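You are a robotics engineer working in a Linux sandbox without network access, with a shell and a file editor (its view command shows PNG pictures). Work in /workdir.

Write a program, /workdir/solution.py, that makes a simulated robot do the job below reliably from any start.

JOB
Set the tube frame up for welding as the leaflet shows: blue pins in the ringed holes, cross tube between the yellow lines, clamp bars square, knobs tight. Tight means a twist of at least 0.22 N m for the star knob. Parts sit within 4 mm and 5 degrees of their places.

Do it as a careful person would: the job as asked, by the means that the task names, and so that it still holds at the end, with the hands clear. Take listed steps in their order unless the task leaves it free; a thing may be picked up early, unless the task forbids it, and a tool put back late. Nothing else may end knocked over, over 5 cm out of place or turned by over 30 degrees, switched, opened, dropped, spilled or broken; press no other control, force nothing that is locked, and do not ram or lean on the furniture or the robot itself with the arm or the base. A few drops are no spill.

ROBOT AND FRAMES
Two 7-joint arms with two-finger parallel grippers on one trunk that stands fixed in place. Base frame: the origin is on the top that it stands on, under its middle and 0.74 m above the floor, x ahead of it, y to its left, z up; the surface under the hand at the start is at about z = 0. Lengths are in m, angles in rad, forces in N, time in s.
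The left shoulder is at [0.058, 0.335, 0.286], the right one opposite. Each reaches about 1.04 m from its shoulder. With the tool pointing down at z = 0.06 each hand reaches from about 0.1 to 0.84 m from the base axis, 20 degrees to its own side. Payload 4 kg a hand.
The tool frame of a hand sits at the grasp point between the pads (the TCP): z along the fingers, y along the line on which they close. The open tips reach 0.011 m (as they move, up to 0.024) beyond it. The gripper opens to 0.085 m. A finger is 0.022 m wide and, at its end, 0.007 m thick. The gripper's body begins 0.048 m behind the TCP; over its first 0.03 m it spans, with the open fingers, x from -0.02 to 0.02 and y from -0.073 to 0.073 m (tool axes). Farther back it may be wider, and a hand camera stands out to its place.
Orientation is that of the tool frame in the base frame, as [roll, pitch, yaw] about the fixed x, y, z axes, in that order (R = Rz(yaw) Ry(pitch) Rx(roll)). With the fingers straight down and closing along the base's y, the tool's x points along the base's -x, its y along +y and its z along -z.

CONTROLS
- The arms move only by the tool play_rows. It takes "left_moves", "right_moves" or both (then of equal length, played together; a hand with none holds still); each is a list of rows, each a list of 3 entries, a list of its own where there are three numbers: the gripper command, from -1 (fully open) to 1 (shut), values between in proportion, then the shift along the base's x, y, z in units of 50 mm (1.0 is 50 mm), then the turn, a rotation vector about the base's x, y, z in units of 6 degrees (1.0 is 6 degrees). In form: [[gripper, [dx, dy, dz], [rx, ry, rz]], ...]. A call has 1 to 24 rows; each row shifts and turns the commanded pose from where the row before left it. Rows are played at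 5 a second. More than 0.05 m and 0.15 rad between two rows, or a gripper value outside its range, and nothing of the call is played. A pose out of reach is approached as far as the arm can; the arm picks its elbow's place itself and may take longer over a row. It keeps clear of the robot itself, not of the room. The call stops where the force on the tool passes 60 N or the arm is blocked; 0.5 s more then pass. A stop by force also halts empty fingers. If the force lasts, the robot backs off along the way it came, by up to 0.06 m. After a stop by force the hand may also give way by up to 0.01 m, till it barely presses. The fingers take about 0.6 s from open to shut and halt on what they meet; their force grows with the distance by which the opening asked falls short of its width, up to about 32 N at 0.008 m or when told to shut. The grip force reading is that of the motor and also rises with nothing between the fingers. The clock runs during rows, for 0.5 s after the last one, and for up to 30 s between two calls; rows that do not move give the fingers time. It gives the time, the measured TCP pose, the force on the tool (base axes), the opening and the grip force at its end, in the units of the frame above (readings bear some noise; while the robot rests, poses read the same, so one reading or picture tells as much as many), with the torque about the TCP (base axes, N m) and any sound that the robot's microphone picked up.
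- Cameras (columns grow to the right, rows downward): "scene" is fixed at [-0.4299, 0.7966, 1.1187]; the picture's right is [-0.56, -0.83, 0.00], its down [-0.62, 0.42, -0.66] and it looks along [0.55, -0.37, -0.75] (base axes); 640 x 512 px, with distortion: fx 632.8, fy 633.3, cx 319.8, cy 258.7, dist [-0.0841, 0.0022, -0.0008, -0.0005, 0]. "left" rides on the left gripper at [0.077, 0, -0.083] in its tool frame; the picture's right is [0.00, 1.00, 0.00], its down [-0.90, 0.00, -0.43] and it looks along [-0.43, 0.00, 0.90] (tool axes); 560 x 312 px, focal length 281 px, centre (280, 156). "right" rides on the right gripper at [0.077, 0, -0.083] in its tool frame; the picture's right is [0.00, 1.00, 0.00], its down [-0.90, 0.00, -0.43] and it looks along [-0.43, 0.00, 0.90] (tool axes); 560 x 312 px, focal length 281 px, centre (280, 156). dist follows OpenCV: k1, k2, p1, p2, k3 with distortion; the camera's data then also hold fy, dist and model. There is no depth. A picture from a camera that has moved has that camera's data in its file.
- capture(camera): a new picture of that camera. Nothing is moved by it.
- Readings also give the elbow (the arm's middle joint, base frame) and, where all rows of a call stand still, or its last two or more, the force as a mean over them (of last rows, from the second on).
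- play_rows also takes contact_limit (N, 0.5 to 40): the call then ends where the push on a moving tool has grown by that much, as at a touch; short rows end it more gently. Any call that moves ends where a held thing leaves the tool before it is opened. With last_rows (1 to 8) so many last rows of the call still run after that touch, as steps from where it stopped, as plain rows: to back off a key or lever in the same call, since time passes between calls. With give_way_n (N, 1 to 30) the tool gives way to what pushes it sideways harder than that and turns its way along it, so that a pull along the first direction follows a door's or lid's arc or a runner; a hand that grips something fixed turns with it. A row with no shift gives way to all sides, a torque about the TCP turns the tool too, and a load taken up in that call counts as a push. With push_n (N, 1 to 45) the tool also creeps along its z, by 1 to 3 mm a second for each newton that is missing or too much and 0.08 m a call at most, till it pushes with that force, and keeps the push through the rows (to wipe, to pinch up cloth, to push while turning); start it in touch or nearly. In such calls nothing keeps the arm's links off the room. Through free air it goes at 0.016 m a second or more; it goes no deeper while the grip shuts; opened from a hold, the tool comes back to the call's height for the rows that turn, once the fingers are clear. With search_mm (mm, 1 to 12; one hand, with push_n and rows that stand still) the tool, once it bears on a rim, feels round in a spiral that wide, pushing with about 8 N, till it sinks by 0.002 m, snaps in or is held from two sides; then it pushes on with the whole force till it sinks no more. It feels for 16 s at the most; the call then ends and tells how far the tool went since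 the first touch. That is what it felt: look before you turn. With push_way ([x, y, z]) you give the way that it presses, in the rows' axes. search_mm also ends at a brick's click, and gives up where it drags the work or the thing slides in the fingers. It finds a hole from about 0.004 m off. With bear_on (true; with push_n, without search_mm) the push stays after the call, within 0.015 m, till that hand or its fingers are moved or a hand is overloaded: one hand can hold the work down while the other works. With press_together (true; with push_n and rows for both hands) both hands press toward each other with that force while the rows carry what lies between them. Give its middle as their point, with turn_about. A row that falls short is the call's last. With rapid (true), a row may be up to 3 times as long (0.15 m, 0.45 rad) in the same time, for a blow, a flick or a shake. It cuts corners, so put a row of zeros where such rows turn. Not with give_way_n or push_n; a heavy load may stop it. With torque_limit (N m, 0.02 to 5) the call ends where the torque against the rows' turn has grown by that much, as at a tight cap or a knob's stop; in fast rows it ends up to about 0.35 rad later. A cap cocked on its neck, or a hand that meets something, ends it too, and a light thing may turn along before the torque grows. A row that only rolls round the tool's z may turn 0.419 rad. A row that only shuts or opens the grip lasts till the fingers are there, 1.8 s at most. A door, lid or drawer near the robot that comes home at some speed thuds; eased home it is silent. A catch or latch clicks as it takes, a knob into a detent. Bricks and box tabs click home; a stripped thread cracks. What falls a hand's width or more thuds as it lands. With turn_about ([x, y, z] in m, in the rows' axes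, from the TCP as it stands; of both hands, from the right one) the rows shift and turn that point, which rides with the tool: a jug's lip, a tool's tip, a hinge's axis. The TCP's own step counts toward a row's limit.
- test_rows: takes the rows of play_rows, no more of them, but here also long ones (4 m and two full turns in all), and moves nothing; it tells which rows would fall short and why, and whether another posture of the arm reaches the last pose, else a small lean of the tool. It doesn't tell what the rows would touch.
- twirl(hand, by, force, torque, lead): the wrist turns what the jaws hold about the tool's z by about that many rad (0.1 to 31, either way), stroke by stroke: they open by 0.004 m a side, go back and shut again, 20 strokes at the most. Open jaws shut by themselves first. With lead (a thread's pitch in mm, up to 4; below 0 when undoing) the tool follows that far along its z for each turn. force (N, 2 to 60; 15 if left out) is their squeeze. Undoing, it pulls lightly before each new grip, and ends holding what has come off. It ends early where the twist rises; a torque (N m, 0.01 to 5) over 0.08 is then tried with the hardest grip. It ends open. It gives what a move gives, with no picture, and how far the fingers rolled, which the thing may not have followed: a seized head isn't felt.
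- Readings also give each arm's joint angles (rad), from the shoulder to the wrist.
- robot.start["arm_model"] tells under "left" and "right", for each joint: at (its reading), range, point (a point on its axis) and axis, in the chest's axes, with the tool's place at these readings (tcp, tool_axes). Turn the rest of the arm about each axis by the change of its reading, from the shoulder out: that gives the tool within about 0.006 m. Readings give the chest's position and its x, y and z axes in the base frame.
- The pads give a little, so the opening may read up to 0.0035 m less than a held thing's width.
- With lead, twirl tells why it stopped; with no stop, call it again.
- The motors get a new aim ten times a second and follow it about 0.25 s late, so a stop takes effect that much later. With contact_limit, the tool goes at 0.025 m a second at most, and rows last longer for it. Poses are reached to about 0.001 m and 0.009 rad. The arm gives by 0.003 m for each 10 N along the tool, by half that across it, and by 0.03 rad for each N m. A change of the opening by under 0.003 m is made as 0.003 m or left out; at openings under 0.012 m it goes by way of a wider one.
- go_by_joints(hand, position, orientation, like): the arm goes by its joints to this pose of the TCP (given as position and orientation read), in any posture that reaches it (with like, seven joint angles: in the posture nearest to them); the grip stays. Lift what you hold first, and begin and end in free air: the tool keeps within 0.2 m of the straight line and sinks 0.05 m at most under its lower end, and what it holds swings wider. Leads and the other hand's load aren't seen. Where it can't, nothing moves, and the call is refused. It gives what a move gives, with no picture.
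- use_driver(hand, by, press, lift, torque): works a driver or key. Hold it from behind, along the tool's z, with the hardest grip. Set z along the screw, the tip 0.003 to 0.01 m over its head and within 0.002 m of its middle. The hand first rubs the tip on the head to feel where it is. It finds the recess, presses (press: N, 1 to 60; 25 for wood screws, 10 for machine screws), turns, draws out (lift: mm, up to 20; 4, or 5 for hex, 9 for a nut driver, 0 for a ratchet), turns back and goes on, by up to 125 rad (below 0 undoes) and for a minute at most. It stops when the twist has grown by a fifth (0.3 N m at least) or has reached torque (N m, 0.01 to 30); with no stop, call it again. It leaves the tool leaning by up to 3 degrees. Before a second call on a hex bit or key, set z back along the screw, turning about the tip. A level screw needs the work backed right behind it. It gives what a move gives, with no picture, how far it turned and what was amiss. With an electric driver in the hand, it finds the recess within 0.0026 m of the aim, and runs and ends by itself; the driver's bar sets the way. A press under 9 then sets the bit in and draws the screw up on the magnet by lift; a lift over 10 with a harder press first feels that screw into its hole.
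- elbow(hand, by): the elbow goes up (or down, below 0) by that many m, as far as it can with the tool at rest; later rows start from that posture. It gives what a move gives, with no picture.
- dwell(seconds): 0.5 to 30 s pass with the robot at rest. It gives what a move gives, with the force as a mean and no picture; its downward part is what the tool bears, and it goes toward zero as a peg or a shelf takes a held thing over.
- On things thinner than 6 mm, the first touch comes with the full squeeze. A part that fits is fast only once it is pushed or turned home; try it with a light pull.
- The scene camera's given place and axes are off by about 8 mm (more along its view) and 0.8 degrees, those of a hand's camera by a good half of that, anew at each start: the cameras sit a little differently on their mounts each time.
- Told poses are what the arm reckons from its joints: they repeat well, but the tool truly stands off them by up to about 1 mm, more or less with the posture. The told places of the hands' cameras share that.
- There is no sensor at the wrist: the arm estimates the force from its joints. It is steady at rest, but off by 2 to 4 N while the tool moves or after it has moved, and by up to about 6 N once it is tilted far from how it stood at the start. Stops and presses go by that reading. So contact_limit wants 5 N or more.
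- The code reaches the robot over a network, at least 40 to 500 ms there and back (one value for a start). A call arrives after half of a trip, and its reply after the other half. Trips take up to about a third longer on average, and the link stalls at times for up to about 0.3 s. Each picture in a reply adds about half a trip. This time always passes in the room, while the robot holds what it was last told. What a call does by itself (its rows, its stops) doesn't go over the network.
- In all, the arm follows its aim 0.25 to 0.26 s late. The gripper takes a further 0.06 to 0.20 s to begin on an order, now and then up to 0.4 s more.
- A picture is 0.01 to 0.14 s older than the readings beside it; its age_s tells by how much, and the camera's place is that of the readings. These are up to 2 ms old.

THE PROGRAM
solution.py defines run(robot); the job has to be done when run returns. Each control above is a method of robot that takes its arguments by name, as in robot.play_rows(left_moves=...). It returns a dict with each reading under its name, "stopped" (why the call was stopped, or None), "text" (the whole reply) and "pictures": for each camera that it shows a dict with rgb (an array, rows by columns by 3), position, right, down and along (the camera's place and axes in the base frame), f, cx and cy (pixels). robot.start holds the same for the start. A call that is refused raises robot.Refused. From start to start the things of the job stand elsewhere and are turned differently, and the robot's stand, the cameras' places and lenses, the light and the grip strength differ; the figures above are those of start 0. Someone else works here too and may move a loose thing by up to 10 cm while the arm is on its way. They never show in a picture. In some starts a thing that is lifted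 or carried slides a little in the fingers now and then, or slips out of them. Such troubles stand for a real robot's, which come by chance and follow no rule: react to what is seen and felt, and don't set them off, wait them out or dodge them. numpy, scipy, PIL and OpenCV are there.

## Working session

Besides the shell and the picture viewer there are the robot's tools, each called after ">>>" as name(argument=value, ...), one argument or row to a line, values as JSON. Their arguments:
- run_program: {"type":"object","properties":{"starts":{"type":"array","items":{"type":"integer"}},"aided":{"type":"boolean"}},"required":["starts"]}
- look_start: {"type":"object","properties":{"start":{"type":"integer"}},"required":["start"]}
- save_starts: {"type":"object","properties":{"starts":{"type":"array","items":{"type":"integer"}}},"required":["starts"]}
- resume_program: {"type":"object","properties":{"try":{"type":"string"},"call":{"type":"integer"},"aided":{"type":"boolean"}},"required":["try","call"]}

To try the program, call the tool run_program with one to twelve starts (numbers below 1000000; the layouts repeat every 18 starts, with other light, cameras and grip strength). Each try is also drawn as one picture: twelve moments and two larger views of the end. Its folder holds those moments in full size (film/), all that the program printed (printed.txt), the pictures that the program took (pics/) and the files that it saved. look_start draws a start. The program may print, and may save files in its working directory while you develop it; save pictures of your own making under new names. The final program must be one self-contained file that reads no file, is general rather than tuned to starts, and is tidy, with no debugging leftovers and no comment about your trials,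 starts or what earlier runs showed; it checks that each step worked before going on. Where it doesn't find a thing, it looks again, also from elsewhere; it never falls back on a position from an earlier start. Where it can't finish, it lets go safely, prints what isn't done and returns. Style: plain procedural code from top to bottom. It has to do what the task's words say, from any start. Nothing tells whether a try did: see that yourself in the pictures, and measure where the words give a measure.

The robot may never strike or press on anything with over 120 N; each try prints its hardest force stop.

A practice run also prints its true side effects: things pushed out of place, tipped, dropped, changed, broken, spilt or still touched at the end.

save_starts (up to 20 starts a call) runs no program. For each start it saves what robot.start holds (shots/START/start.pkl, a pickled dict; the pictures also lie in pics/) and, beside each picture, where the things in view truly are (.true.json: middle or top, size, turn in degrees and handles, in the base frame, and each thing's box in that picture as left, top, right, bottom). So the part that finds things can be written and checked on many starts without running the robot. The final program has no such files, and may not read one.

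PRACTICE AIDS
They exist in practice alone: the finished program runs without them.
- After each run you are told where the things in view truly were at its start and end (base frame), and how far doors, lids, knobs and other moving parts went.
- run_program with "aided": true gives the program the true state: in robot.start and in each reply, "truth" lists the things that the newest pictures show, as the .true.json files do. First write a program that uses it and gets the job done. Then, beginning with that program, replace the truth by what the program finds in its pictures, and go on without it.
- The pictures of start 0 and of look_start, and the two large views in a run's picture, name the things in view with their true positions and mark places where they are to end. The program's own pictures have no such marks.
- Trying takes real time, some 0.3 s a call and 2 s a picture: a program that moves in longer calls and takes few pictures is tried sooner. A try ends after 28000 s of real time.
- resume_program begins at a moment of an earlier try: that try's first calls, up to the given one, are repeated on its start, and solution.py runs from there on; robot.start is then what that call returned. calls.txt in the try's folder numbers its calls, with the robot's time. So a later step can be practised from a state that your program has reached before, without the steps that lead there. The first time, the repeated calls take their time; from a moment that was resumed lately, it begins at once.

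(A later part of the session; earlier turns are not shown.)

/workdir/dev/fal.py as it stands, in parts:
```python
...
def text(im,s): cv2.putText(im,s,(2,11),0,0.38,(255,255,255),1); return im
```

```bash
cd /workdir && cp solution.py good/solution_047.py && for s in 138 142 144; do ls runs/047_start$s; ls runs/047_start$s/pics | tail -8; ls runs/047_start$s/film; cat runs/047_start$s/printed.txt; done; cat runs/047_start*/printed.txt | sort | uniq -c
```

```text
calls.txt
film
film.png
pics
printed.txt
solution.py
630_right.json
630_right.png
642_right.json
642_right.png
645_right.json
645_right.png
649_right.json
649_right.png
00_0s.png
01_35s.png
02_75s.png
03_125s.png
04_178s.png
05_252s.png
06_349s.png
07_480s.png
08_628s.png
09_833s.png
10_1055s.png
11_1193s.png
Trouble: the pin slipped out of the left hand.
calls.txt
film
film.png
pics
printed.txt
solution.py
533_right.json
533_right.png
549_right.json
549_right.png
552_right.json
552_right.png
555_right.json
555_right.png
00_0s.png
01_39s.png
02_66s.png
03_100s.png
04_150s.png
05_189s.png
06_266s.png
07_328s.png
08_456s.png
09_706s.png
10_865s.png
11_1009s.png
calls.txt
film
film.png
pics
printed.txt
solution.py
601_right.json
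601_right.png
614_right.json
614_right.png
618_right.json
618_right.png
621_right.json
621_right.png
00_0s.png
01_35s.png
02_79s.png
03_118s.png
04_168s.png
05_235s.png
06_327s.png
07_460s.png
08_635s.png
09_821s.png
10_1019s.png
11_1157s.png
      1 Trouble: the clamp bar slipped out of the right hand.
      1 Trouble: the clamp bar was not gripped.
      1 Trouble: the cross tube slipped out of the left hand.
      2 Trouble: the knob was not gripped.
      1 Trouble: the long tube was not gripped.
      2 Trouble: the pin slipped out of the left hand.
```

View /workdir/runs/047_start142/film.png

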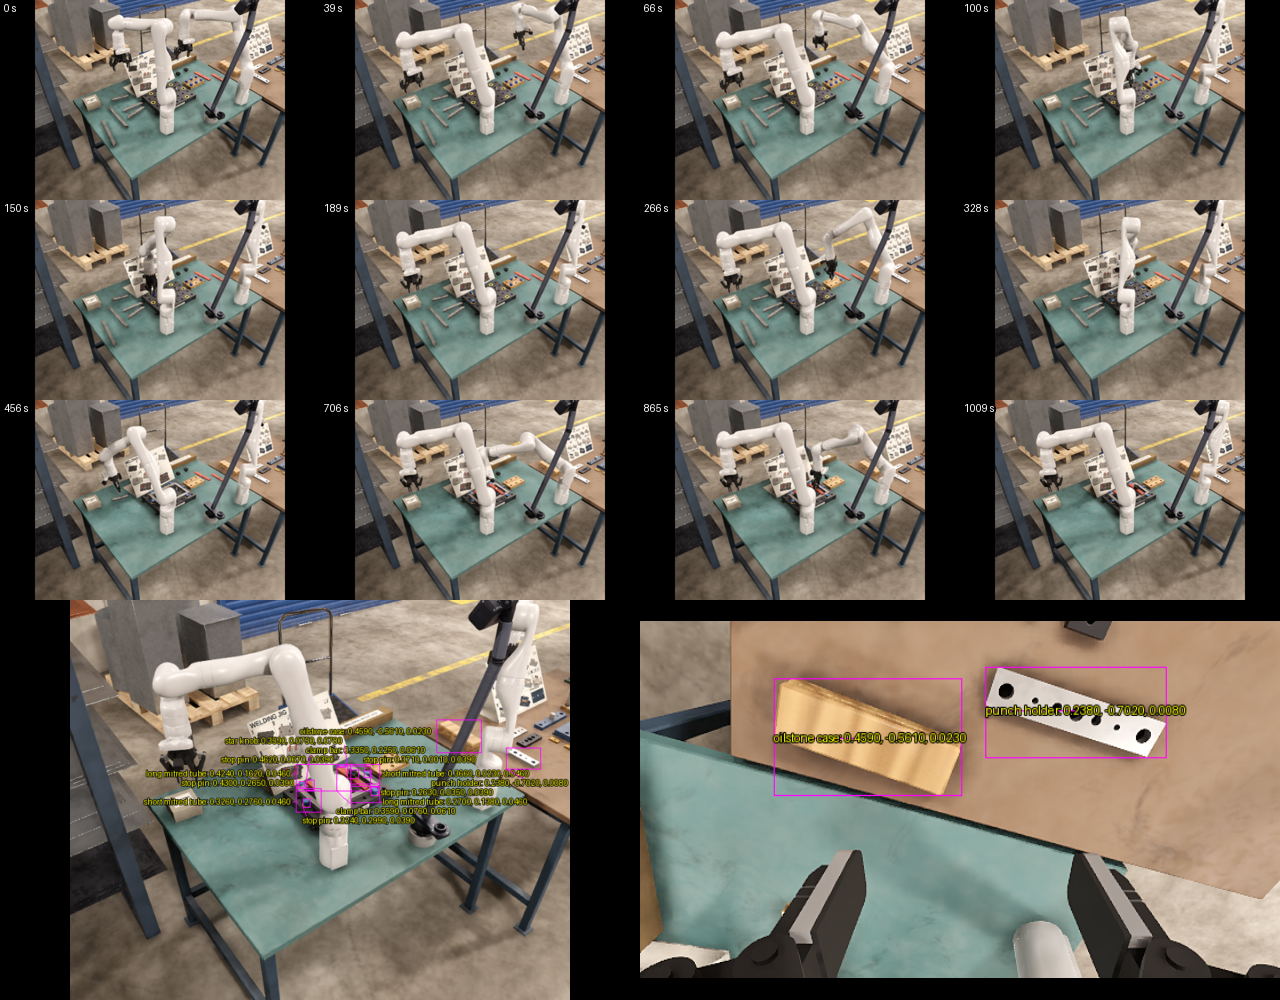

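```bash
cd /workdir && python3 - <<'EOF'
from PIL import Image, ImageDraw
import glob
rows=[]
W=Image.new('RGB',(1120,936))
for r,s in enumerate((138,142,144)):
    fs=sorted(glob.glob(f'runs/047_start{s}/pics/*.png'))[-2:]
    for c,f in enumerate(fs):
        im=Image.open(f).convert('RGB'); ImageDraw.Draw(im).text((4,4),f'{s} {f[-13:]}',fill=(255,255,0)); W.paste(im,(560*c,312*r))
W.save('view/end047.png')
EOF
```

```text
(no output)
```

View /workdir/view/end047.png

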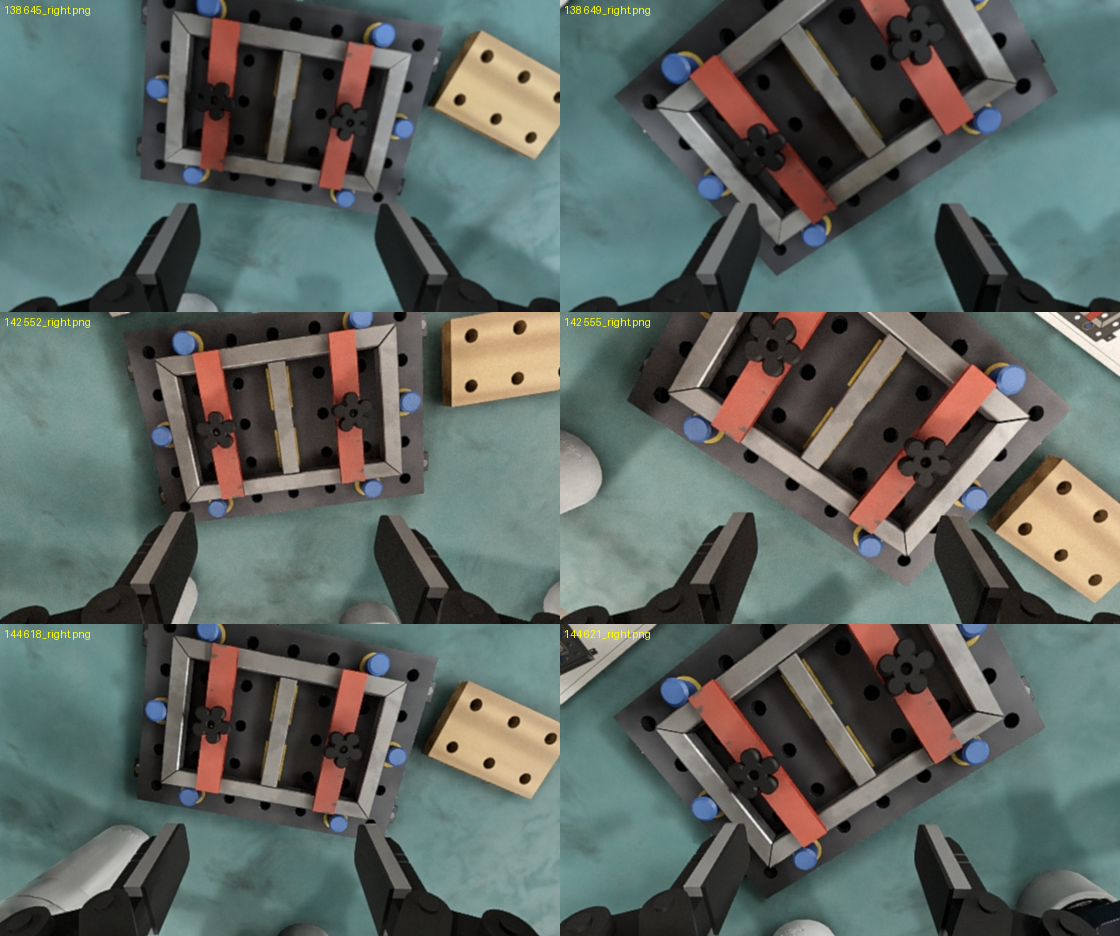

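```bash
cd /workdir && sed -n 1,75p src/10_head.py
```

```text
"""Set a tube frame up for welding: stop pins, tubes, cross tube, clamp bars, star knobs.

The hand cameras are first calibrated on the holes of the jig plate. Each part is then found in
their pictures, picked up, measured in the fingers, put in its place and checked there.
"""
import itertools
from types import SimpleNamespace

import cv2
import numpy as np
from scipy import ndimage
from scipy.optimize import least_squares
from scipy.spatial.transform import Rotation

# The jig, in its own frame: u along the long side, v away from the robot.
PLATE_TOP = 0.036
PLATE_HALF = (0.175, 0.125)
HOLES = np.array([(0.05 * i, 0.05 * j) for i in range(-3, 4) for j in range(-2, 3)])
RINGS = np.array([(-0.15, 0), (-0.1, 0.1), (-0.1, -0.1), (0.1, 0.1), (0.1, -0.1), (0.15, 0)])
STUDS = np.array([(-0.075, 0.0), (0.075, 0.0)])
STUD_HEIGHT = 0.046

# Half sizes of the parts (of a pin, its head). A mitred tube's long side is toward its +y.
HALF = {"pin": (0.0125, 0.0125, 0.011), "long tube": (0.1365, 0.01, 0.01),
        "short tube": (0.0865, 0.01, 0.01), "cross tube": (0.066, 0.01, 0.01),
        "clamp bar": (0.086, 0.014, 0.005), "knob": (0.0225, 0.0225, 0.012)}
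COUNT = {"pin": 6, "long tube": 2, "short tube": 2, "cross tube": 1, "clamp bar": 2, "knob": 2}
TUBES = ("long tube", "short tube", "cross tube")
MITRED = TUBES[:2]
ROUND = ("pin", "knob")
TONE = {"pin": "blue", "clamp bar": "red", "knob": "dark", **{kind: "pale" for kind in TUBES}}
KNOB_GROUND = -2.6  # the darkest tone against which a knob's outline shows
RED_BLEED = 1.0  # pixels by which a clamp bar looks larger against the dark plate
KNOB_SLANT = 0.925  # the tilt of a knob that rests on its hub and two lobes
PIN_BLOCK_TOP = 0.022
CLUTTER_TOP = 0.055

# How far a part's pose may be off in a fit: three shifts, three turns.
FLAT = (0.01, 0.01, 0, 0, 0, 0.3)
FREE = (0.01, 0.01, 0.01, 0.2, 0.2, 0.3)
SEATED = (0.01, 0.01, 0.0003, 0.002, 0.002, 0.2)
HELD = (0.0005, 0.0005, 0.002, 0.005, 0.005, 0.005)

# Handling: how far above its seat a part can meet a rim, and the jaws' play round a part.
RIM = {"pin": 0.016, "long tube": 0.022, "short tube": 0.022, "cross tube": 0.02, "clamp bar": 0.026, "knob": 0.016}
HOVER = 0.07
PICK_PLAY, RELEASE_PLAY, WIDE_PLAY = 0.016, 0.012, 0.03

# The knobs: pitch (mm), twist to tighten to (N m), and how far above its seat a knob meets the thread.
KNOB_PITCH, KNOB_TORQUE, KNOB_THREAD = 1.25, 0.3, 0.009

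# The robot.
HANDS = ("left", "right")
SIDE = {"left": (-0.6, -0.19), "right": (0.19, 0.6)}
CAMERA_AT = np.array([0.077, 0.0, -0.083])
CAMERA_AXES = np.array([[0, 1, 0], [-0.9025, 0, -0.4307], [-0.4307, 0, 0.9025]]).T
MAST = np.array([(-0.025, 0.0), (-0.09, 0.0)])
UPPER_ARM, FOREARM, WRIST_BACK = 0.4208, 0.3143, 0.3095
FINGERS_DOWN = np.diag([-1.0, 1.0, -1.0])
UP = np.array([0.0, 0.0, 1.0])

# The map of the bench top.
CELL = 0.004
MAP_CORNER = np.array([-0.5, -0.9])
MAP_POINTS = np.stack(np.meshgrid(np.arange(440) * CELL + MAP_CORNER[0], np.arange(520) * CELL + MAP_CORNER[1],
                                  [0.0]), axis=-1)[:, :, 0]

# What is known of the robot and the bench as the job goes on.
W = SimpleNamespace()


class Trouble(Exception):
    """A step did not go as planned."""
```

>>> run_program(
  starts=[150,151,152,153,154,155,156,157,158,159,160,161],
)

```text
start 150: the program ran to its end; ended at 1270 s after 647 calls; force stops 0; side effects: none; picture: runs/048_start150/film.png
truly, at the start (base frame, m): stop pin middle [0.152, -0.048, 0.025], turned -136.0 degrees; stop pin middle [0.11, -0.089, 0.025], turned -136.0 degrees; stop pin middle [0.068, -0.129, 0.025], turned -136.0 degrees; stop pin middle [0.194, -0.092, 0.025], turned -136.0 degrees; stop pin middle [0.152, -0.132, 0.025], turned -136.0 degrees; stop pin middle [0.11, -0.172, 0.025], turned -136.0 degrees; long mitred tube middle [0.569, 0.463, 0.01], turned -46.0 degrees; short mitred tube middle [0.548, 0.282, 0.01], turned -158.0 degrees; clamp bar middle [-0.025, -0.161, 0.005], turned -120.0 degrees; long mitred tube middle [0.72, 0.428, 0.01], turned -56.0 degrees; short mitred tube middle [0.628, 0.265, 0.01], turned -136.0 degrees; clamp bar middle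 [-0.117, -0.189, 0.005], turned -149.0 degrees; cross tube middle [0.639, 0.206, 0.01], turned -148.0 degrees; star knob middle [0.245, -0.204, 0.012], turned -103.0 degrees; star knob middle [0.191, -0.329, 0.012], turned -112.0 degrees; leaflet middle [0.578, -0.09, 0.133], turned -137.0 degrees
truly, at the end (base frame, m): stop pin middle [0.185, 0.096, 0.039], turned -120.0 degrees; stop pin middle [0.328, 0.235, 0.039], turned -71.0 degrees; stop pin middle [0.219, -0.011, 0.039], turned -114.0 degrees; stop pin middle [0.468, 0.092, 0.039], turned -92.0 degrees; stop pin middle [0.325, -0.047, 0.039], turned -117.0 degrees; stop pin middle [0.435, 0.199, 0.039], turned -77.0 degrees; long mitred tube middle [0.381, 0.038, 0.046], turned 44.0 degrees; short mitred tube middle [0.419, 0.183, 0.046], turned 134.0 degrees; clamp bar middle [0.274, 0.042, 0.061], turned 44.0 degrees; long mitred tube middle [0.273, 0.15, 0.046], turned -136.0 degrees; short mitred tube middle [0.235, 0.005, 0.046], turned -46.0 degrees; clamp bar middle [0.381, 0.146, 0.061], turned 44.0 degrees; cross tube middle [0.326, 0.094, 0.046], turned 134.0 degrees; star knob middle [0.381, 0.148, 0.078], turned 67.0 degrees; star knob middle [0.272, 0.04, 0.078], turned -110.0 degrees; welding rod pack middle [0.27, -0.45, 0.025], turned -134.0 degrees
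Trouble: the pin slipped out of the left hand.
Trouble: the fingers met something beside the clamp bar.

start 151: the program ran to its end; ended at 1407 s after 587 calls; force stops 0; side effects: none; picture: runs/048_start151/film.png
truly, at the start (base frame, m): stop pin middle [0.17, -0.058, 0.025], turned -131.0 degrees; stop pin middle [0.132, -0.102, 0.025], turned -131.0 degrees; stop pin middle [0.094, -0.146, 0.025], turned -131.0 degrees; stop pin middle [0.216, -0.098, 0.025], turned -131.0 degrees; stop pin middle [0.178, -0.142, 0.025], turned -131.0 degrees; stop pin middle [0.14, -0.185, 0.025], turned -131.0 degrees; long mitred tube middle [0.663, 0.402, 0.01], turned -50.0 degrees; short mitred tube middle [0.562, 0.318, 0.01], turned -165.0 degrees; clamp bar middle [0.02, -0.189, 0.005], turned -132.0 degrees; long mitred tube middle [0.749, 0.425, 0.01], turned -58.0 degrees; short mitred tube middle [0.607, 0.232, 0.01], turned -149.0 degrees; clamp bar middle [-0.074, -0.229, 0.005], turned -167.0 degrees; cross tube middle [0.688, 0.202, 0.01], turned -153.0 degrees; star knob middle [0.298, -0.262, 0.012], turned -132.0 degrees; star knob middle [0.196, -0.313, 0.012], turned -149.0 degrees; leaflet middle [0.524, -0.111, 0.133], turned -133.0 degrees
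truly, at the end (base frame, m): stop pin middle [0.32, -0.023, 0.039], turned -111.0 degrees; stop pin middle [0.444, 0.217, 0.039], turned -68.0 degrees; stop pin middle [0.217, 0.02, 0.039], turned -111.0 degrees; stop pin middle [0.471, 0.108, 0.039], turned -90.0 degrees; stop pin middle [0.34, 0.26, 0.039], turned -68.0 degrees; stop pin middle [0.188, 0.128, 0.039], turned -157.0 degrees; long mitred tube middle [0.382, 0.06, 0.046], turned 41.0 degrees; short mitred tube middle [0.427, 0.202, 0.046], turned 131.0 degrees; clamp bar middle [0.273, 0.069, 0.061], turned -139.0 degrees; long mitred tube middle [0.279, 0.177, 0.046], turned -139.0 degrees; short mitred tube middle [0.233, 0.035, 0.046], turned -49.0 degrees; clamp bar middle [0.386, 0.168, 0.061], turned 41.0 degrees; cross tube middle [0.33, 0.118, 0.046], turned 131.0 degrees; star knob middle [0.273, 0.068, 0.078], turned -137.0 degrees; star knob middle [0.386, 0.166, 0.078], turned -125.0 degrees; welding rod pack middle [0.244, -0.422, 0.025], turned -137.0 degrees
Trouble: the cross tube was not gripped.

start 152: the program ran to its end; ended at 1171 s after 590 calls; force stops 0; side effects: none; picture: runs/048_start152/film.png
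truly, at the start (base frame, m): stop pin middle [0.159, -0.058, 0.025], turned -143.0 degrees; stop pin middle [0.113, -0.093, 0.025], turned -143.0 degrees; stop pin middle [0.242, -0.072, 0.025], turned -143.0 degrees; stop pin middle [0.195, -0.107, 0.025], turned -143.0 degrees; stop pin middle [0.149, -0.141, 0.025], turned -143.0 degrees; long mitred tube middle [0.666, 0.439, 0.01], turned -40.0 degrees; short mitred tube middle [0.548, 0.379, 0.01], turned 65.0 degrees; clamp bar middle [0.048, -0.173, 0.005], turned -135.0 degrees; long mitred tube middle [0.751, 0.445, 0.01], turned -37.0 degrees; short mitred tube middle [0.62, 0.309, 0.01], turned -109.0 degrees; clamp bar middle [-0.053, -0.201, 0.005], turned -134.0 degrees; cross tube middle [0.727, 0.232, 0.01], turned -167.0 degrees; star knob middle [0.264, -0.16, 0.012], turned -139.0 degrees; star knob middle [0.403, -0.229, 0.012], turned -142.0 degrees; leaflet middle [0.595, -0.057, 0.133], turned -135.0 degrees; beech pin block middle [0.177, -0.083, 0.011], turned -143.0 degrees
truly, at the end (base frame, m): stop pin middle [0.278, 0.02, 0.039], turned -141.0 degrees; stop pin middle [0.236, 0.125, 0.039], turned -119.0 degrees; stop pin middle [0.369, 0.274, 0.039], turned -74.0 degrees; stop pin middle [0.387, -0.009, 0.039], turned -117.0 degrees; stop pin middle [0.519, 0.141, 0.039], turned -95.0 degrees; stop pin middle [0.478, 0.245, 0.039], turned -72.0 degrees; long mitred tube middle [0.436, 0.081, 0.046], turned 49.0 degrees; short mitred tube middle [0.294, 0.037, 0.046], turned -41.0 degrees; clamp bar middle [0.328, 0.077, 0.061], turned -132.0 degrees; long mitred tube middle [0.32, 0.185, 0.046], turned -132.0 degrees; short mitred tube middle [0.463, 0.227, 0.046], turned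 138.0 degrees; clamp bar middle [0.428, 0.189, 0.061], turned 48.0 degrees; cross tube middle [0.379, 0.132, 0.046], turned 138.0 degrees; star knob middle [0.427, 0.188, 0.078], turned -107.0 degrees; star knob middle [0.327, 0.076, 0.078], turned -150.0 degrees; welding rod pack middle [0.36, -0.414, 0.025], turned -130.0 degrees

start 153: the program ran to its end; ended at 1137 s after 535 calls; force stops 0; side effects: none; picture: runs/048_start153/film.png
truly, at the start (base frame, m): stop pin middle [0.362, -0.144, 0.025], turned -100.0 degrees; stop pin middle [0.352, -0.201, 0.025], turned -100.0 degrees; stop pin middle [0.342, -0.258, 0.025], turned -100.0 degrees; stop pin middle [0.421, -0.155, 0.025], turned -100.0 degrees; stop pin middle [0.411, -0.212, 0.025], turned -100.0 degrees; stop pin middle [0.401, -0.269, 0.025], turned -100.0 degrees; long mitred tube middle [0.458, 0.52, 0.01], turned -5.0 degrees; short mitred tube middle [0.429, 0.396, 0.01], turned -85.0 degrees; clamp bar middle [0.197, -0.216, 0.005], turned -100.0 degrees; long mitred tube middle [0.294, 0.62, 0.01], turned -22.0 degrees; short mitred tube middle [0.497, 0.379, 0.01], turned -95.0 degrees; clamp bar middle [0.215, -0.358, 0.005], turned -127.0 degrees; cross tube middle [0.627, 0.373, 0.01], turned -67.0 degrees; star knob middle [0.486, -0.152, 0.012], turned -177.0 degrees; star knob middle [0.54, -0.327, 0.012], turned -157.0 degrees; leaflet middle [0.667, 0.071, 0.133], turned -94.0 degrees
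truly, at the end (base frame, m): stop pin middle [0.368, 0.257, 0.039], turned -61.0 degrees; stop pin middle [0.448, 0.0, 0.039], turned -84.0 degrees; stop pin middle [0.344, -0.042, 0.039], turned -61.0 degrees; stop pin middle [0.247, 0.017, 0.039], turned -61.0 degrees; stop pin middle [0.464, 0.198, 0.039], turned -60.0 degrees; stop pin middle [0.264, 0.215, 0.039], turned -37.0 degrees; long mitred tube middle [0.433, 0.1, 0.046], turned 85.0 degrees; short mitred tube middle [0.367, 0.234, 0.046], turned 175.0 degrees; clamp bar middle [0.362, 0.182, 0.061], turned -95.0 degrees; long mitred tube middle [0.278, 0.114, 0.046], turned -95.0 degrees; short mitred tube middle [0.346, -0.02, 0.046], turned -5.0 degrees; clamp bar middle [0.35, 0.033, 0.061], turned -94.0 degrees; cross tube middle [0.355, 0.107, 0.046], turned 175.0 degrees; star knob middle [0.348, 0.033, 0.078], turned -164.0 degrees; star knob middle [0.361, 0.181, 0.078], turned -134.0 degrees; oilstone case middle [0.295, -0.61, 0.023], turned -99.0 degrees

start 154: the program ran to its end; ended at 1349 s after 597 calls; force stops 0; side effects: none; picture: runs/048_start154/film.png
truly, at the start (base frame, m): stop pin middle [0.351, -0.19, 0.025], turned -108.0 degrees; stop pin middle [0.333, -0.245, 0.025], turned -108.0 degrees; stop pin middle [0.315, -0.301, 0.025], turned -108.0 degrees; stop pin middle [0.408, -0.209, 0.025], turned -108.0 degrees; stop pin middle [0.39, -0.264, 0.025], turned -108.0 degrees; stop pin middle [0.372, -0.319, 0.025], turned -108.0 degrees; long mitred tube middle [0.47, 0.44, 0.01], turned -11.0 degrees; short mitred tube middle [0.391, 0.312, 0.01], turned -81.0 degrees; clamp bar middle [0.329, -0.407, 0.005], turned -89.0 degrees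; long mitred tube middle [0.507, 0.511, 0.01], turned -6.0 degrees; short mitred tube middle [0.505, 0.304, 0.01], turned -102.0 degrees; clamp bar middle [0.33, -0.479, 0.005], turned -104.0 degrees; cross tube middle [0.634, 0.281, 0.01], turned -79.0 degrees; star knob middle [0.524, -0.297, 0.012], turned -93.0 degrees; star knob middle [0.49, -0.385, 0.012], turned -107.0 degrees; leaflet middle [0.656, -0.029, 0.133], turned -101.0 degrees
truly, at the end (base frame, m): stop pin middle [0.412, 0.175, 0.039], turned -75.0 degrees; stop pin middle [0.303, 0.148, 0.039], turned -54.0 degrees; stop pin middle [0.259, -0.047, 0.039], turned -117.0 degrees; stop pin middle [0.455, -0.092, 0.039], turned -92.0 degrees; stop pin middle [0.346, -0.118, 0.039], turned -76.0 degrees; long mitred tube middle [0.304, 0.046, 0.046], turned -103.0 degrees; short mitred tube middle [0.407, 0.153, 0.046], turned -13.0 degrees; clamp bar middle [0.362, -0.044, 0.061], turned -103.0 degrees; long mitred tube middle [0.455, 0.011, 0.046], turned 77.0 degrees; short mitred tube middle [0.35, -0.095, 0.046], turned -13.0 degrees; clamp bar middle [0.396, 0.102, 0.061], turned -102.0 degrees; cross tube middle [0.379, 0.029, 0.046], turned 167.0 degrees; star knob middle [0.396, 0.101, 0.078], turned -62.0 degrees; oilstone case middle [0.218, -0.673, 0.023], turned -107.0 degrees
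Trouble: the short tube slipped out of the right hand.
Trouble: the cross tube slipped out of the left hand.

start 155: the program ran to its end; ended at 1241 s after 618 calls; force stops 0; side effects: none; picture: runs/048_start155/film.png
truly, at the start (base frame, m): stop pin middle [0.385, -0.074, 0.025], turned -79.0 degrees; stop pin middle [0.396, -0.131, 0.025], turned -79.0 degrees; stop pin middle [0.407, -0.188, 0.025], turned -79.0 degrees; stop pin middle [0.444, -0.063, 0.025], turned -79.0 degrees; stop pin middle [0.455, -0.12, 0.025], turned -79.0 degrees; stop pin middle [0.466, -0.176, 0.025], turned -79.0 degrees; long mitred tube middle [0.439, 0.596, 0.01], turned 8.0 degrees; short mitred tube middle [0.309, 0.454, 0.01], turned 120.0 degrees; clamp bar middle [0.289, -0.285, 0.005], turned -95.0 degrees; long mitred tube middle [0.263, 0.636, 0.01], turned -169.0 degrees; short mitred tube middle [0.401, 0.464, 0.01], turned -92.0 degrees; clamp bar middle [0.468, -0.343, 0.005], turned -71.0 degrees; cross tube middle [0.455, 0.48, 0.01], turned -85.0 degrees; star knob middle [0.578, -0.072, 0.012], turned -82.0 degrees; star knob middle [0.608, -0.155, 0.012], turned -111.0 degrees; welding wire pack middle [0.567, 0.705, 0.025], turned -88.0 degrees
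truly, at the end (base frame, m): stop pin middle [0.359, 0.004, 0.039], turned -72.0 degrees; stop pin middle [0.324, 0.302, 0.039], turned -27.0 degrees; stop pin middle [0.43, 0.265, 0.039], turned -26.0 degrees; stop pin middle [0.453, 0.066, 0.039], turned -72.0 degrees; stop pin middle [0.23, 0.241, 0.039], turned -27.0 degrees; stop pin middle [0.254, 0.042, 0.039], turned -27.0 degrees; long mitred tube middle [0.264, 0.144, 0.046], turned -83.0 degrees; short mitred tube middle [0.357, 0.027, 0.046], turned 7.0 degrees; clamp bar middle [0.351, 0.079, 0.061], turned -83.0 degrees; long mitred tube middle [0.419, 0.163, 0.046], turned 97.0 degrees; short mitred tube middle [0.326, 0.28, 0.046], turned -173.0 degrees; clamp bar middle [0.332, 0.227, 0.061], turned -83.0 degrees; cross tube middle [0.342, 0.154, 0.046], turned -173.0 degrees; star knob middle [0.334, 0.227, 0.078], turned -58.0 degrees; star knob middle [0.35, 0.078, 0.078], turned -101.0 degrees; oilstone case middle [0.428, -0.561, 0.023], turned -87.0 degrees
Trouble: the pin slipped out of the left hand.
Trouble: the long tube slipped out of the left hand.
Trouble: the knob was not gripped.

start 156: the program ran to its end; ended at 1113 s after 541 calls; force stops 0; side effects: none; picture: runs/048_start156/film.png
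truly, at the start (base frame, m): stop pin middle [0.424, -0.055, 0.025], turned -116.0 degrees; stop pin middle [0.399, -0.108, 0.025], turned -116.0 degrees; stop pin middle [0.374, -0.16, 0.025], turned -116.0 degrees; stop pin middle [0.478, -0.081, 0.025], turned -116.0 degrees; stop pin middle [0.453, -0.134, 0.025], turned -116.0 degrees; stop pin middle [0.428, -0.186, 0.025], turned -116.0 degrees; long mitred tube middle [0.556, 0.577, 0.01], turned -10.0 degrees; short mitred tube middle [0.49, 0.461, 0.01], turned -99.0 degrees; clamp bar middle [0.256, -0.235, 0.005], turned -107.0 degrees; long mitred tube middle [0.518, 0.68, 0.01], turned 4.0 degrees; short mitred tube middle [0.547, 0.452, 0.01], turned -103.0 degrees; clamp bar middle [0.339, -0.323, 0.005], turned -101.0 degrees; cross tube middle [0.674, 0.465, 0.01], turned -124.0 degrees; star knob middle [0.573, -0.112, 0.012], turned 31.0 degrees; star knob middle [0.557, -0.188, 0.012], turned -77.0 degrees; beech pin block middle [0.426, -0.121, 0.011], turned -116.0 degrees
truly, at the end (base frame, m): stop pin middle [0.33, 0.293, 0.039], turned -81.0 degrees; stop pin middle [0.299, 0.095, 0.039], turned -105.0 degrees; stop pin middle [0.437, 0.327, 0.039], turned -57.0 degrees; stop pin middle [0.528, 0.262, 0.039], turned -80.0 degrees; stop pin middle [0.497, 0.064, 0.039], turned -104.0 degrees; stop pin middle [0.391, 0.03, 0.039], turned -101.0 degrees; long mitred tube middle [0.337, 0.191, 0.046], turned -99.0 degrees; short mitred tube middle [0.434, 0.305, 0.046], turned 171.0 degrees; clamp bar middle [0.426, 0.253, 0.061], turned -99.0 degrees; long mitred tube middle [0.49, 0.167, 0.046], turned 81.0 degrees; short mitred tube middle [0.394, 0.052, 0.046], turned -9.0 degrees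; clamp bar middle [0.402, 0.104, 0.061], turned 81.0 degrees; cross tube middle [0.413, 0.178, 0.046], turned -9.0 degrees; star knob middle [0.426, 0.254, 0.078], turned 38.0 degrees; star knob middle [0.403, 0.103, 0.078], turned -67.0 degrees; oilstone case middle [0.302, -0.533, 0.023], turned -103.0 degrees
Trouble: the short tube is no longer where it was.

start 157: the program ran to its end; ended at 1277 s after 653 calls; force stops 0; side effects: none; picture: runs/048_start157/film.png
truly, at the start (base frame, m): stop pin middle [0.339, -0.066, 0.025], turned -112.0 degrees; stop pin middle [0.317, -0.119, 0.025], turned -112.0 degrees; stop pin middle [0.295, -0.173, 0.025], turned -112.0 degrees; stop pin middle [0.394, -0.089, 0.025], turned -112.0 degrees; stop pin middle [0.372, -0.142, 0.025], turned -112.0 degrees; stop pin middle [0.35, -0.196, 0.025], turned -112.0 degrees; long mitred tube middle [0.462, 0.574, 0.01], turned -7.0 degrees; short mitred tube middle [0.451, 0.43, 0.01], turned -128.0 degrees; clamp bar middle [0.251, -0.249, 0.005], turned -95.0 degrees; long mitred tube middle [0.539, 0.665, 0.01], turned -38.0 degrees; short mitred tube middle [0.543, 0.417, 0.01], turned -101.0 degrees; clamp bar middle [0.332, -0.366, 0.005], turned -87.0 degrees; cross tube middle [0.6, 0.416, 0.01], turned -99.0 degrees; star knob middle [0.568, -0.171, 0.012], turned 82.0 degrees; star knob middle [0.421, -0.296, 0.012], turned -127.0 degrees; beech pin block middle [0.344, -0.131, 0.011], turned -112.0 degrees
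truly, at the end (base frame, m): stop pin middle [0.352, 0.008, 0.039], turned -103.0 degrees; stop pin middle [0.46, 0.034, 0.039], turned -80.0 degrees; stop pin middle [0.505, 0.23, 0.039], turned -57.0 degrees; stop pin middle [0.309, 0.274, 0.039], turned -80.0 degrees; stop pin middle [0.265, 0.079, 0.039], turned -102.0 degrees; stop pin middle [0.419, 0.301, 0.039], turned -59.0 degrees; long mitred tube middle [0.461, 0.137, 0.046], turned 77.0 degrees; short mitred tube middle [0.413, 0.279, 0.046], turned 167.0 degrees; clamp bar middle [0.402, 0.227, 0.061], turned -103.0 degrees; long mitred tube middle [0.309, 0.172, 0.046], turned -103.0 degrees; short mitred tube middle [0.356, 0.03, 0.046], turned -13.0 degrees; clamp bar middle [0.368, 0.082, 0.061], turned -103.0 degrees; cross tube middle [0.385, 0.154, 0.046], turned 167.0 degrees; star knob middle [0.402, 0.229, 0.078], turned 94.0 degrees; star knob middle [0.37, 0.081, 0.078], turned -17.0 degrees; oilstone case middle [0.225, -0.548, 0.023], turned -107.0 degrees
Trouble: the long tube was not gripped.
Trouble: the knob slipped out of the right hand.
Trouble: the knob slipped out of the left hand.

start 158: the program ran to its end; ended at 1097 s after 517 calls; force stops 0; side effects: none; picture: runs/048_start158/film.png
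truly, at the start (base frame, m): stop pin middle [0.4, -0.115, 0.025], turned -85.0 degrees; stop pin middle [0.405, -0.173, 0.025], turned -85.0 degrees; stop pin middle [0.41, -0.231, 0.025], turned -85.0 degrees; stop pin middle [0.46, -0.11, 0.025], turned -85.0 degrees; stop pin middle [0.465, -0.168, 0.025], turned -85.0 degrees; stop pin middle [0.47, -0.226, 0.025], turned -85.0 degrees; long mitred tube middle [0.291, 0.564, 0.01], turned 4.0 degrees; short mitred tube middle [0.301, 0.447, 0.01], turned -77.0 degrees; clamp bar middle [0.27, -0.248, 0.005], turned -65.0 degrees; long mitred tube middle [0.362, 0.662, 0.01], turned -169.0 degrees; short mitred tube middle [0.38, 0.454, 0.01], turned -85.0 degrees; clamp bar middle [0.344, -0.411, 0.005], turned -94.0 degrees; cross tube middle [0.494, 0.452, 0.01], turned -100.0 degrees; star knob middle [0.524, -0.135, 0.012], turned -83.0 degrees; star knob middle [0.621, -0.159, 0.012], turned 97.0 degrees; leaflet middle [0.603, 0.157, 0.133], turned -85.0 degrees
truly, at the end (base frame, m): stop pin middle [0.326, 0.285, 0.039], turned -34.0 degrees; stop pin middle [0.353, -0.014, 0.039], turned -57.0 degrees; stop pin middle [0.248, 0.027, 0.039], turned -33.0 degrees; stop pin middle [0.43, 0.244, 0.039], turned -57.0 degrees; stop pin middle [0.23, 0.227, 0.039], turned -30.0 degrees; stop pin middle [0.448, 0.044, 0.039], turned -57.0 degrees; long mitred tube middle [0.261, 0.128, 0.046], turned -85.0 degrees; short mitred tube middle [0.327, 0.262, 0.046], turned -175.0 degrees; clamp bar middle [0.333, 0.21, 0.061], turned -85.0 degrees; long mitred tube middle [0.416, 0.142, 0.046], turned 95.0 degrees; short mitred tube middle [0.349, 0.009, 0.046], turned 5.0 degrees; clamp bar middle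 [0.345, 0.061, 0.061], turned -85.0 degrees; cross tube middle [0.339, 0.135, 0.046], turned -175.0 degrees; star knob middle [0.345, 0.062, 0.078], turned 113.0 degrees; oilstone case middle [0.404, -0.582, 0.023], turned -89.0 degrees; punch holder middle [0.174, -0.708, 0.008], turned 5.0 degrees

start 159: the program ran to its end; ended at 1055 s after 510 calls; force stops 0; side effects: none; picture: runs/048_start159/film.png
truly, at the start (base frame, m): stop pin middle [0.413, -0.043, 0.025], turned -81.0 degrees; stop pin middle [0.422, -0.1, 0.025], turned -81.0 degrees; stop pin middle [0.431, -0.158, 0.025], turned -81.0 degrees; stop pin middle [0.472, -0.034, 0.025], turned -81.0 degrees; stop pin middle [0.481, -0.091, 0.025], turned -81.0 degrees; stop pin middle [0.49, -0.148, 0.025], turned -81.0 degrees; long mitred tube middle [0.288, 0.629, 0.01], turned 15.0 degrees; short mitred tube middle [0.295, 0.484, 0.01], turned -80.0 degrees; clamp bar middle [0.453, -0.242, 0.005], turned -76.0 degrees; long mitred tube middle [0.294, 0.731, 0.01], turned -156.0 degrees; short mitred tube middle [0.363, 0.499, 0.01], turned -61.0 degrees; clamp bar middle [0.405, -0.337, 0.005], turned -84.0 degrees; cross tube middle [0.431, 0.544, 0.01], turned -82.0 degrees; star knob middle [0.616, -0.022, 0.012], turned -83.0 degrees; star knob middle [0.554, -0.1, 0.012], turned -63.0 degrees; welding wire pack middle [0.525, 0.75, 0.025], turned -85.0 degrees
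truly, at the end (base frame, m): stop pin middle [0.446, 0.106, 0.039], turned -71.0 degrees; stop pin middle [0.304, 0.336, 0.039], turned -25.0 degrees; stop pin middle [0.356, 0.04, 0.039], turned -49.0 degrees; stop pin middle [0.411, 0.304, 0.039], turned -49.0 degrees; stop pin middle [0.248, 0.072, 0.039], turned -47.0 degrees; stop pin middle [0.214, 0.269, 0.039], turned -26.0 degrees; long mitred tube middle [0.253, 0.173, 0.046], turned -80.0 degrees; short mitred tube middle [0.307, 0.314, 0.046], turned -171.0 degrees; clamp bar middle [0.317, 0.261, 0.061], turned 100.0 degrees; long mitred tube middle [0.407, 0.201, 0.046], turned 100.0 degrees; short mitred tube middle [0.352, 0.062, 0.046], turned 10.0 degrees; clamp bar middle [0.342, 0.114, 0.061], turned -80.0 degrees; cross tube middle [0.329, 0.188, 0.046], turned -170.0 degrees; star knob middle [0.344, 0.112, 0.078], turned -70.0 degrees; star knob middle [0.318, 0.26, 0.078], turned -43.0 degrees; oilstone case middle [0.455, -0.522, 0.023], turned -84.0 degrees

start 160: the program ran to its end; ended at 1146 s after 526 calls; force stops 0; side effects: none; picture: runs/048_start160/film.png
truly, at the start (base frame, m): stop pin middle [0.392, -0.089, 0.025], turned -80.0 degrees; stop pin middle [0.402, -0.146, 0.025], turned -80.0 degrees; stop pin middle [0.413, -0.203, 0.025], turned -80.0 degrees; stop pin middle [0.451, -0.078, 0.025], turned -80.0 degrees; stop pin middle [0.461, -0.135, 0.025], turned -80.0 degrees; stop pin middle [0.472, -0.192, 0.025], turned -80.0 degrees; long mitred tube middle [0.327, 0.583, 0.01], turned 8.0 degrees; short mitred tube middle [0.307, 0.451, 0.01], turned -70.0 degrees; clamp bar middle [0.485, -0.272, 0.005], turned -75.0 degrees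; long mitred tube middle [0.206, 0.693, 0.01], turned 179.0 degrees; short mitred tube middle [0.376, 0.446, 0.01], turned -85.0 degrees; clamp bar middle [0.383, -0.384, 0.005], turned -81.0 degrees; cross tube middle [0.525, 0.49, 0.01], turned -94.0 degrees; star knob middle [0.608, -0.094, 0.012], turned -69.0 degrees; star knob middle [0.63, -0.192, 0.012], turned -95.0 degrees; leaflet middle [0.612, 0.188, 0.133], turned -76.0 degrees
truly, at the end (base frame, m): stop pin middle [0.263, 0.036, 0.039], turned -48.0 degrees; stop pin middle [0.324, 0.298, 0.039], turned -26.0 degrees; stop pin middle [0.37, 0.002, 0.039], turned -49.0 degrees; stop pin middle [0.43, 0.265, 0.039], turned -48.0 degrees; stop pin middle [0.232, 0.234, 0.039], turned -26.0 degrees; stop pin middle [0.461, 0.067, 0.039], turned -48.0 degrees; long mitred tube middle [0.27, 0.138, 0.046], turned -81.0 degrees; short mitred tube middle [0.367, 0.024, 0.046], turned 9.0 degrees; clamp bar middle [0.336, 0.224, 0.061], turned -82.0 degrees; long mitred tube middle [0.423, 0.162, 0.046], turned 99.0 degrees; short mitred tube middle [0.327, 0.276, 0.046], turned -171.0 degrees; clamp bar middle [0.358, 0.077, 0.061], turned -81.0 degrees; cross tube middle [0.347, 0.149, 0.046], turned -171.0 degrees; star knob middle [0.359, 0.075, 0.078], turned -59.0 degrees; star knob middle [0.336, 0.223, 0.078], turned -63.0 degrees; oilstone case middle [0.459, -0.561, 0.023], turned -85.0 degrees
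Trouble: the clamp bar slipped out of the right hand.

start 161: the program ran to its end; ended at 1426 s after 600 calls; force stops 0; side effects: none; picture: runs/048_start161/film.png
truly, at the start (base frame, m): stop pin middle [0.297, -0.1, 0.025], turned -67.0 degrees; stop pin middle [0.319, -0.153, 0.025], turned -67.0 degrees; stop pin middle [0.342, -0.207, 0.025], turned -67.0 degrees; stop pin middle [0.352, -0.077, 0.025], turned -67.0 degrees; stop pin middle [0.375, -0.13, 0.025], turned -67.0 degrees; stop pin middle [0.397, -0.183, 0.025], turned -67.0 degrees; long mitred tube middle [0.316, 0.639, 0.01], turned 17.0 degrees; short mitred tube middle [0.338, 0.457, 0.01], turned -62.0 degrees; clamp bar middle [0.291, -0.265, 0.005], turned -96.0 degrees; long mitred tube middle [0.465, 0.736, 0.01], turned 178.0 degrees; short mitred tube middle [0.458, 0.46, 0.01], turned -77.0 degrees; clamp bar middle [0.285, -0.339, 0.005], turned -116.0 degrees; cross tube middle [0.54, 0.395, 0.01], turned -89.0 degrees; star knob middle [0.543, -0.105, 0.012], turned -78.0 degrees; star knob middle [0.517, -0.221, 0.012], turned -102.0 degrees; beech pin block middle [0.347, -0.142, 0.011], turned -67.0 degrees
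truly, at the end (base frame, m): stop pin middle [0.368, 0.315, 0.039], turned -6.0 degrees; stop pin middle [0.335, 0.016, 0.039], turned -50.0 degrees; stop pin middle [0.44, 0.055, 0.039], turned -52.0 degrees; stop pin middle [0.462, 0.254, 0.039], turned -29.0 degrees; stop pin middle [0.262, 0.276, 0.039], turned -28.0 degrees; stop pin middle [0.241, 0.077, 0.039], turned -28.0 degrees; long mitred tube middle [0.429, 0.157, 0.046], turned 84.0 degrees; short mitred tube middle [0.365, 0.292, 0.046], turned 174.0 degrees; clamp bar middle [0.359, 0.24, 0.061], turned -96.0 degrees; long mitred tube middle [0.274, 0.173, 0.046], turned -96.0 degrees; short mitred tube middle [0.337, 0.04, 0.046], turned -6.0 degrees; clamp bar middle [0.342, 0.091, 0.061], turned 84.0 degrees; cross tube middle [0.351, 0.165, 0.046], turned 174.0 degrees; star knob middle [0.344, 0.089, 0.078], turned -63.0 degrees; star knob middle [0.36, 0.238, 0.078], turned -66.0 degrees; oilstone case middle [0.273, -0.551, 0.023], turned -100.0 degrees
```

```bash
cd /workdir && python3 - <<'EOF'
from PIL import Image, ImageDraw
import glob
W=Image.new('RGB',(1400,780))
for r,s in enumerate((154,158)):
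    fs=sorted(glob.glob(f'runs/048_start{s}/pics/*.png'))[-2:]
    for c,f in enumerate(fs):
        im=Image.open(f).convert('RGB').resize((700,390),Image.LANCZOS); ImageDraw.Draw(im).text((4,4),f'{s} {f[-13:]}',fill=(255,255,0)); W.paste(im,(700*c,390*r))
W.save('view/end048.png')
EOF
cat runs/04[78]_start*/printed.txt | sort | uniq -c
```

```text
      2 Trouble: the clamp bar slipped out of the right hand.
      1 Trouble: the clamp bar was not gripped.
      2 Trouble: the cross tube slipped out of the left hand.
      1 Trouble: the cross tube was not gripped.
      1 Trouble: the fingers met something beside the clamp bar.
      1 Trouble: the knob slipped out of the left hand.
      1 Trouble: the knob slipped out of the right hand.
      3 Trouble: the knob was not gripped.
      1 Trouble: the long tube slipped out of the left hand.
      2 Trouble: the long tube was not gripped.
      4 Trouble: the pin slipped out of the left hand.
      1 Trouble: the short tube is no longer where it was.
      1 Trouble: the short tube slipped out of the right hand.
```

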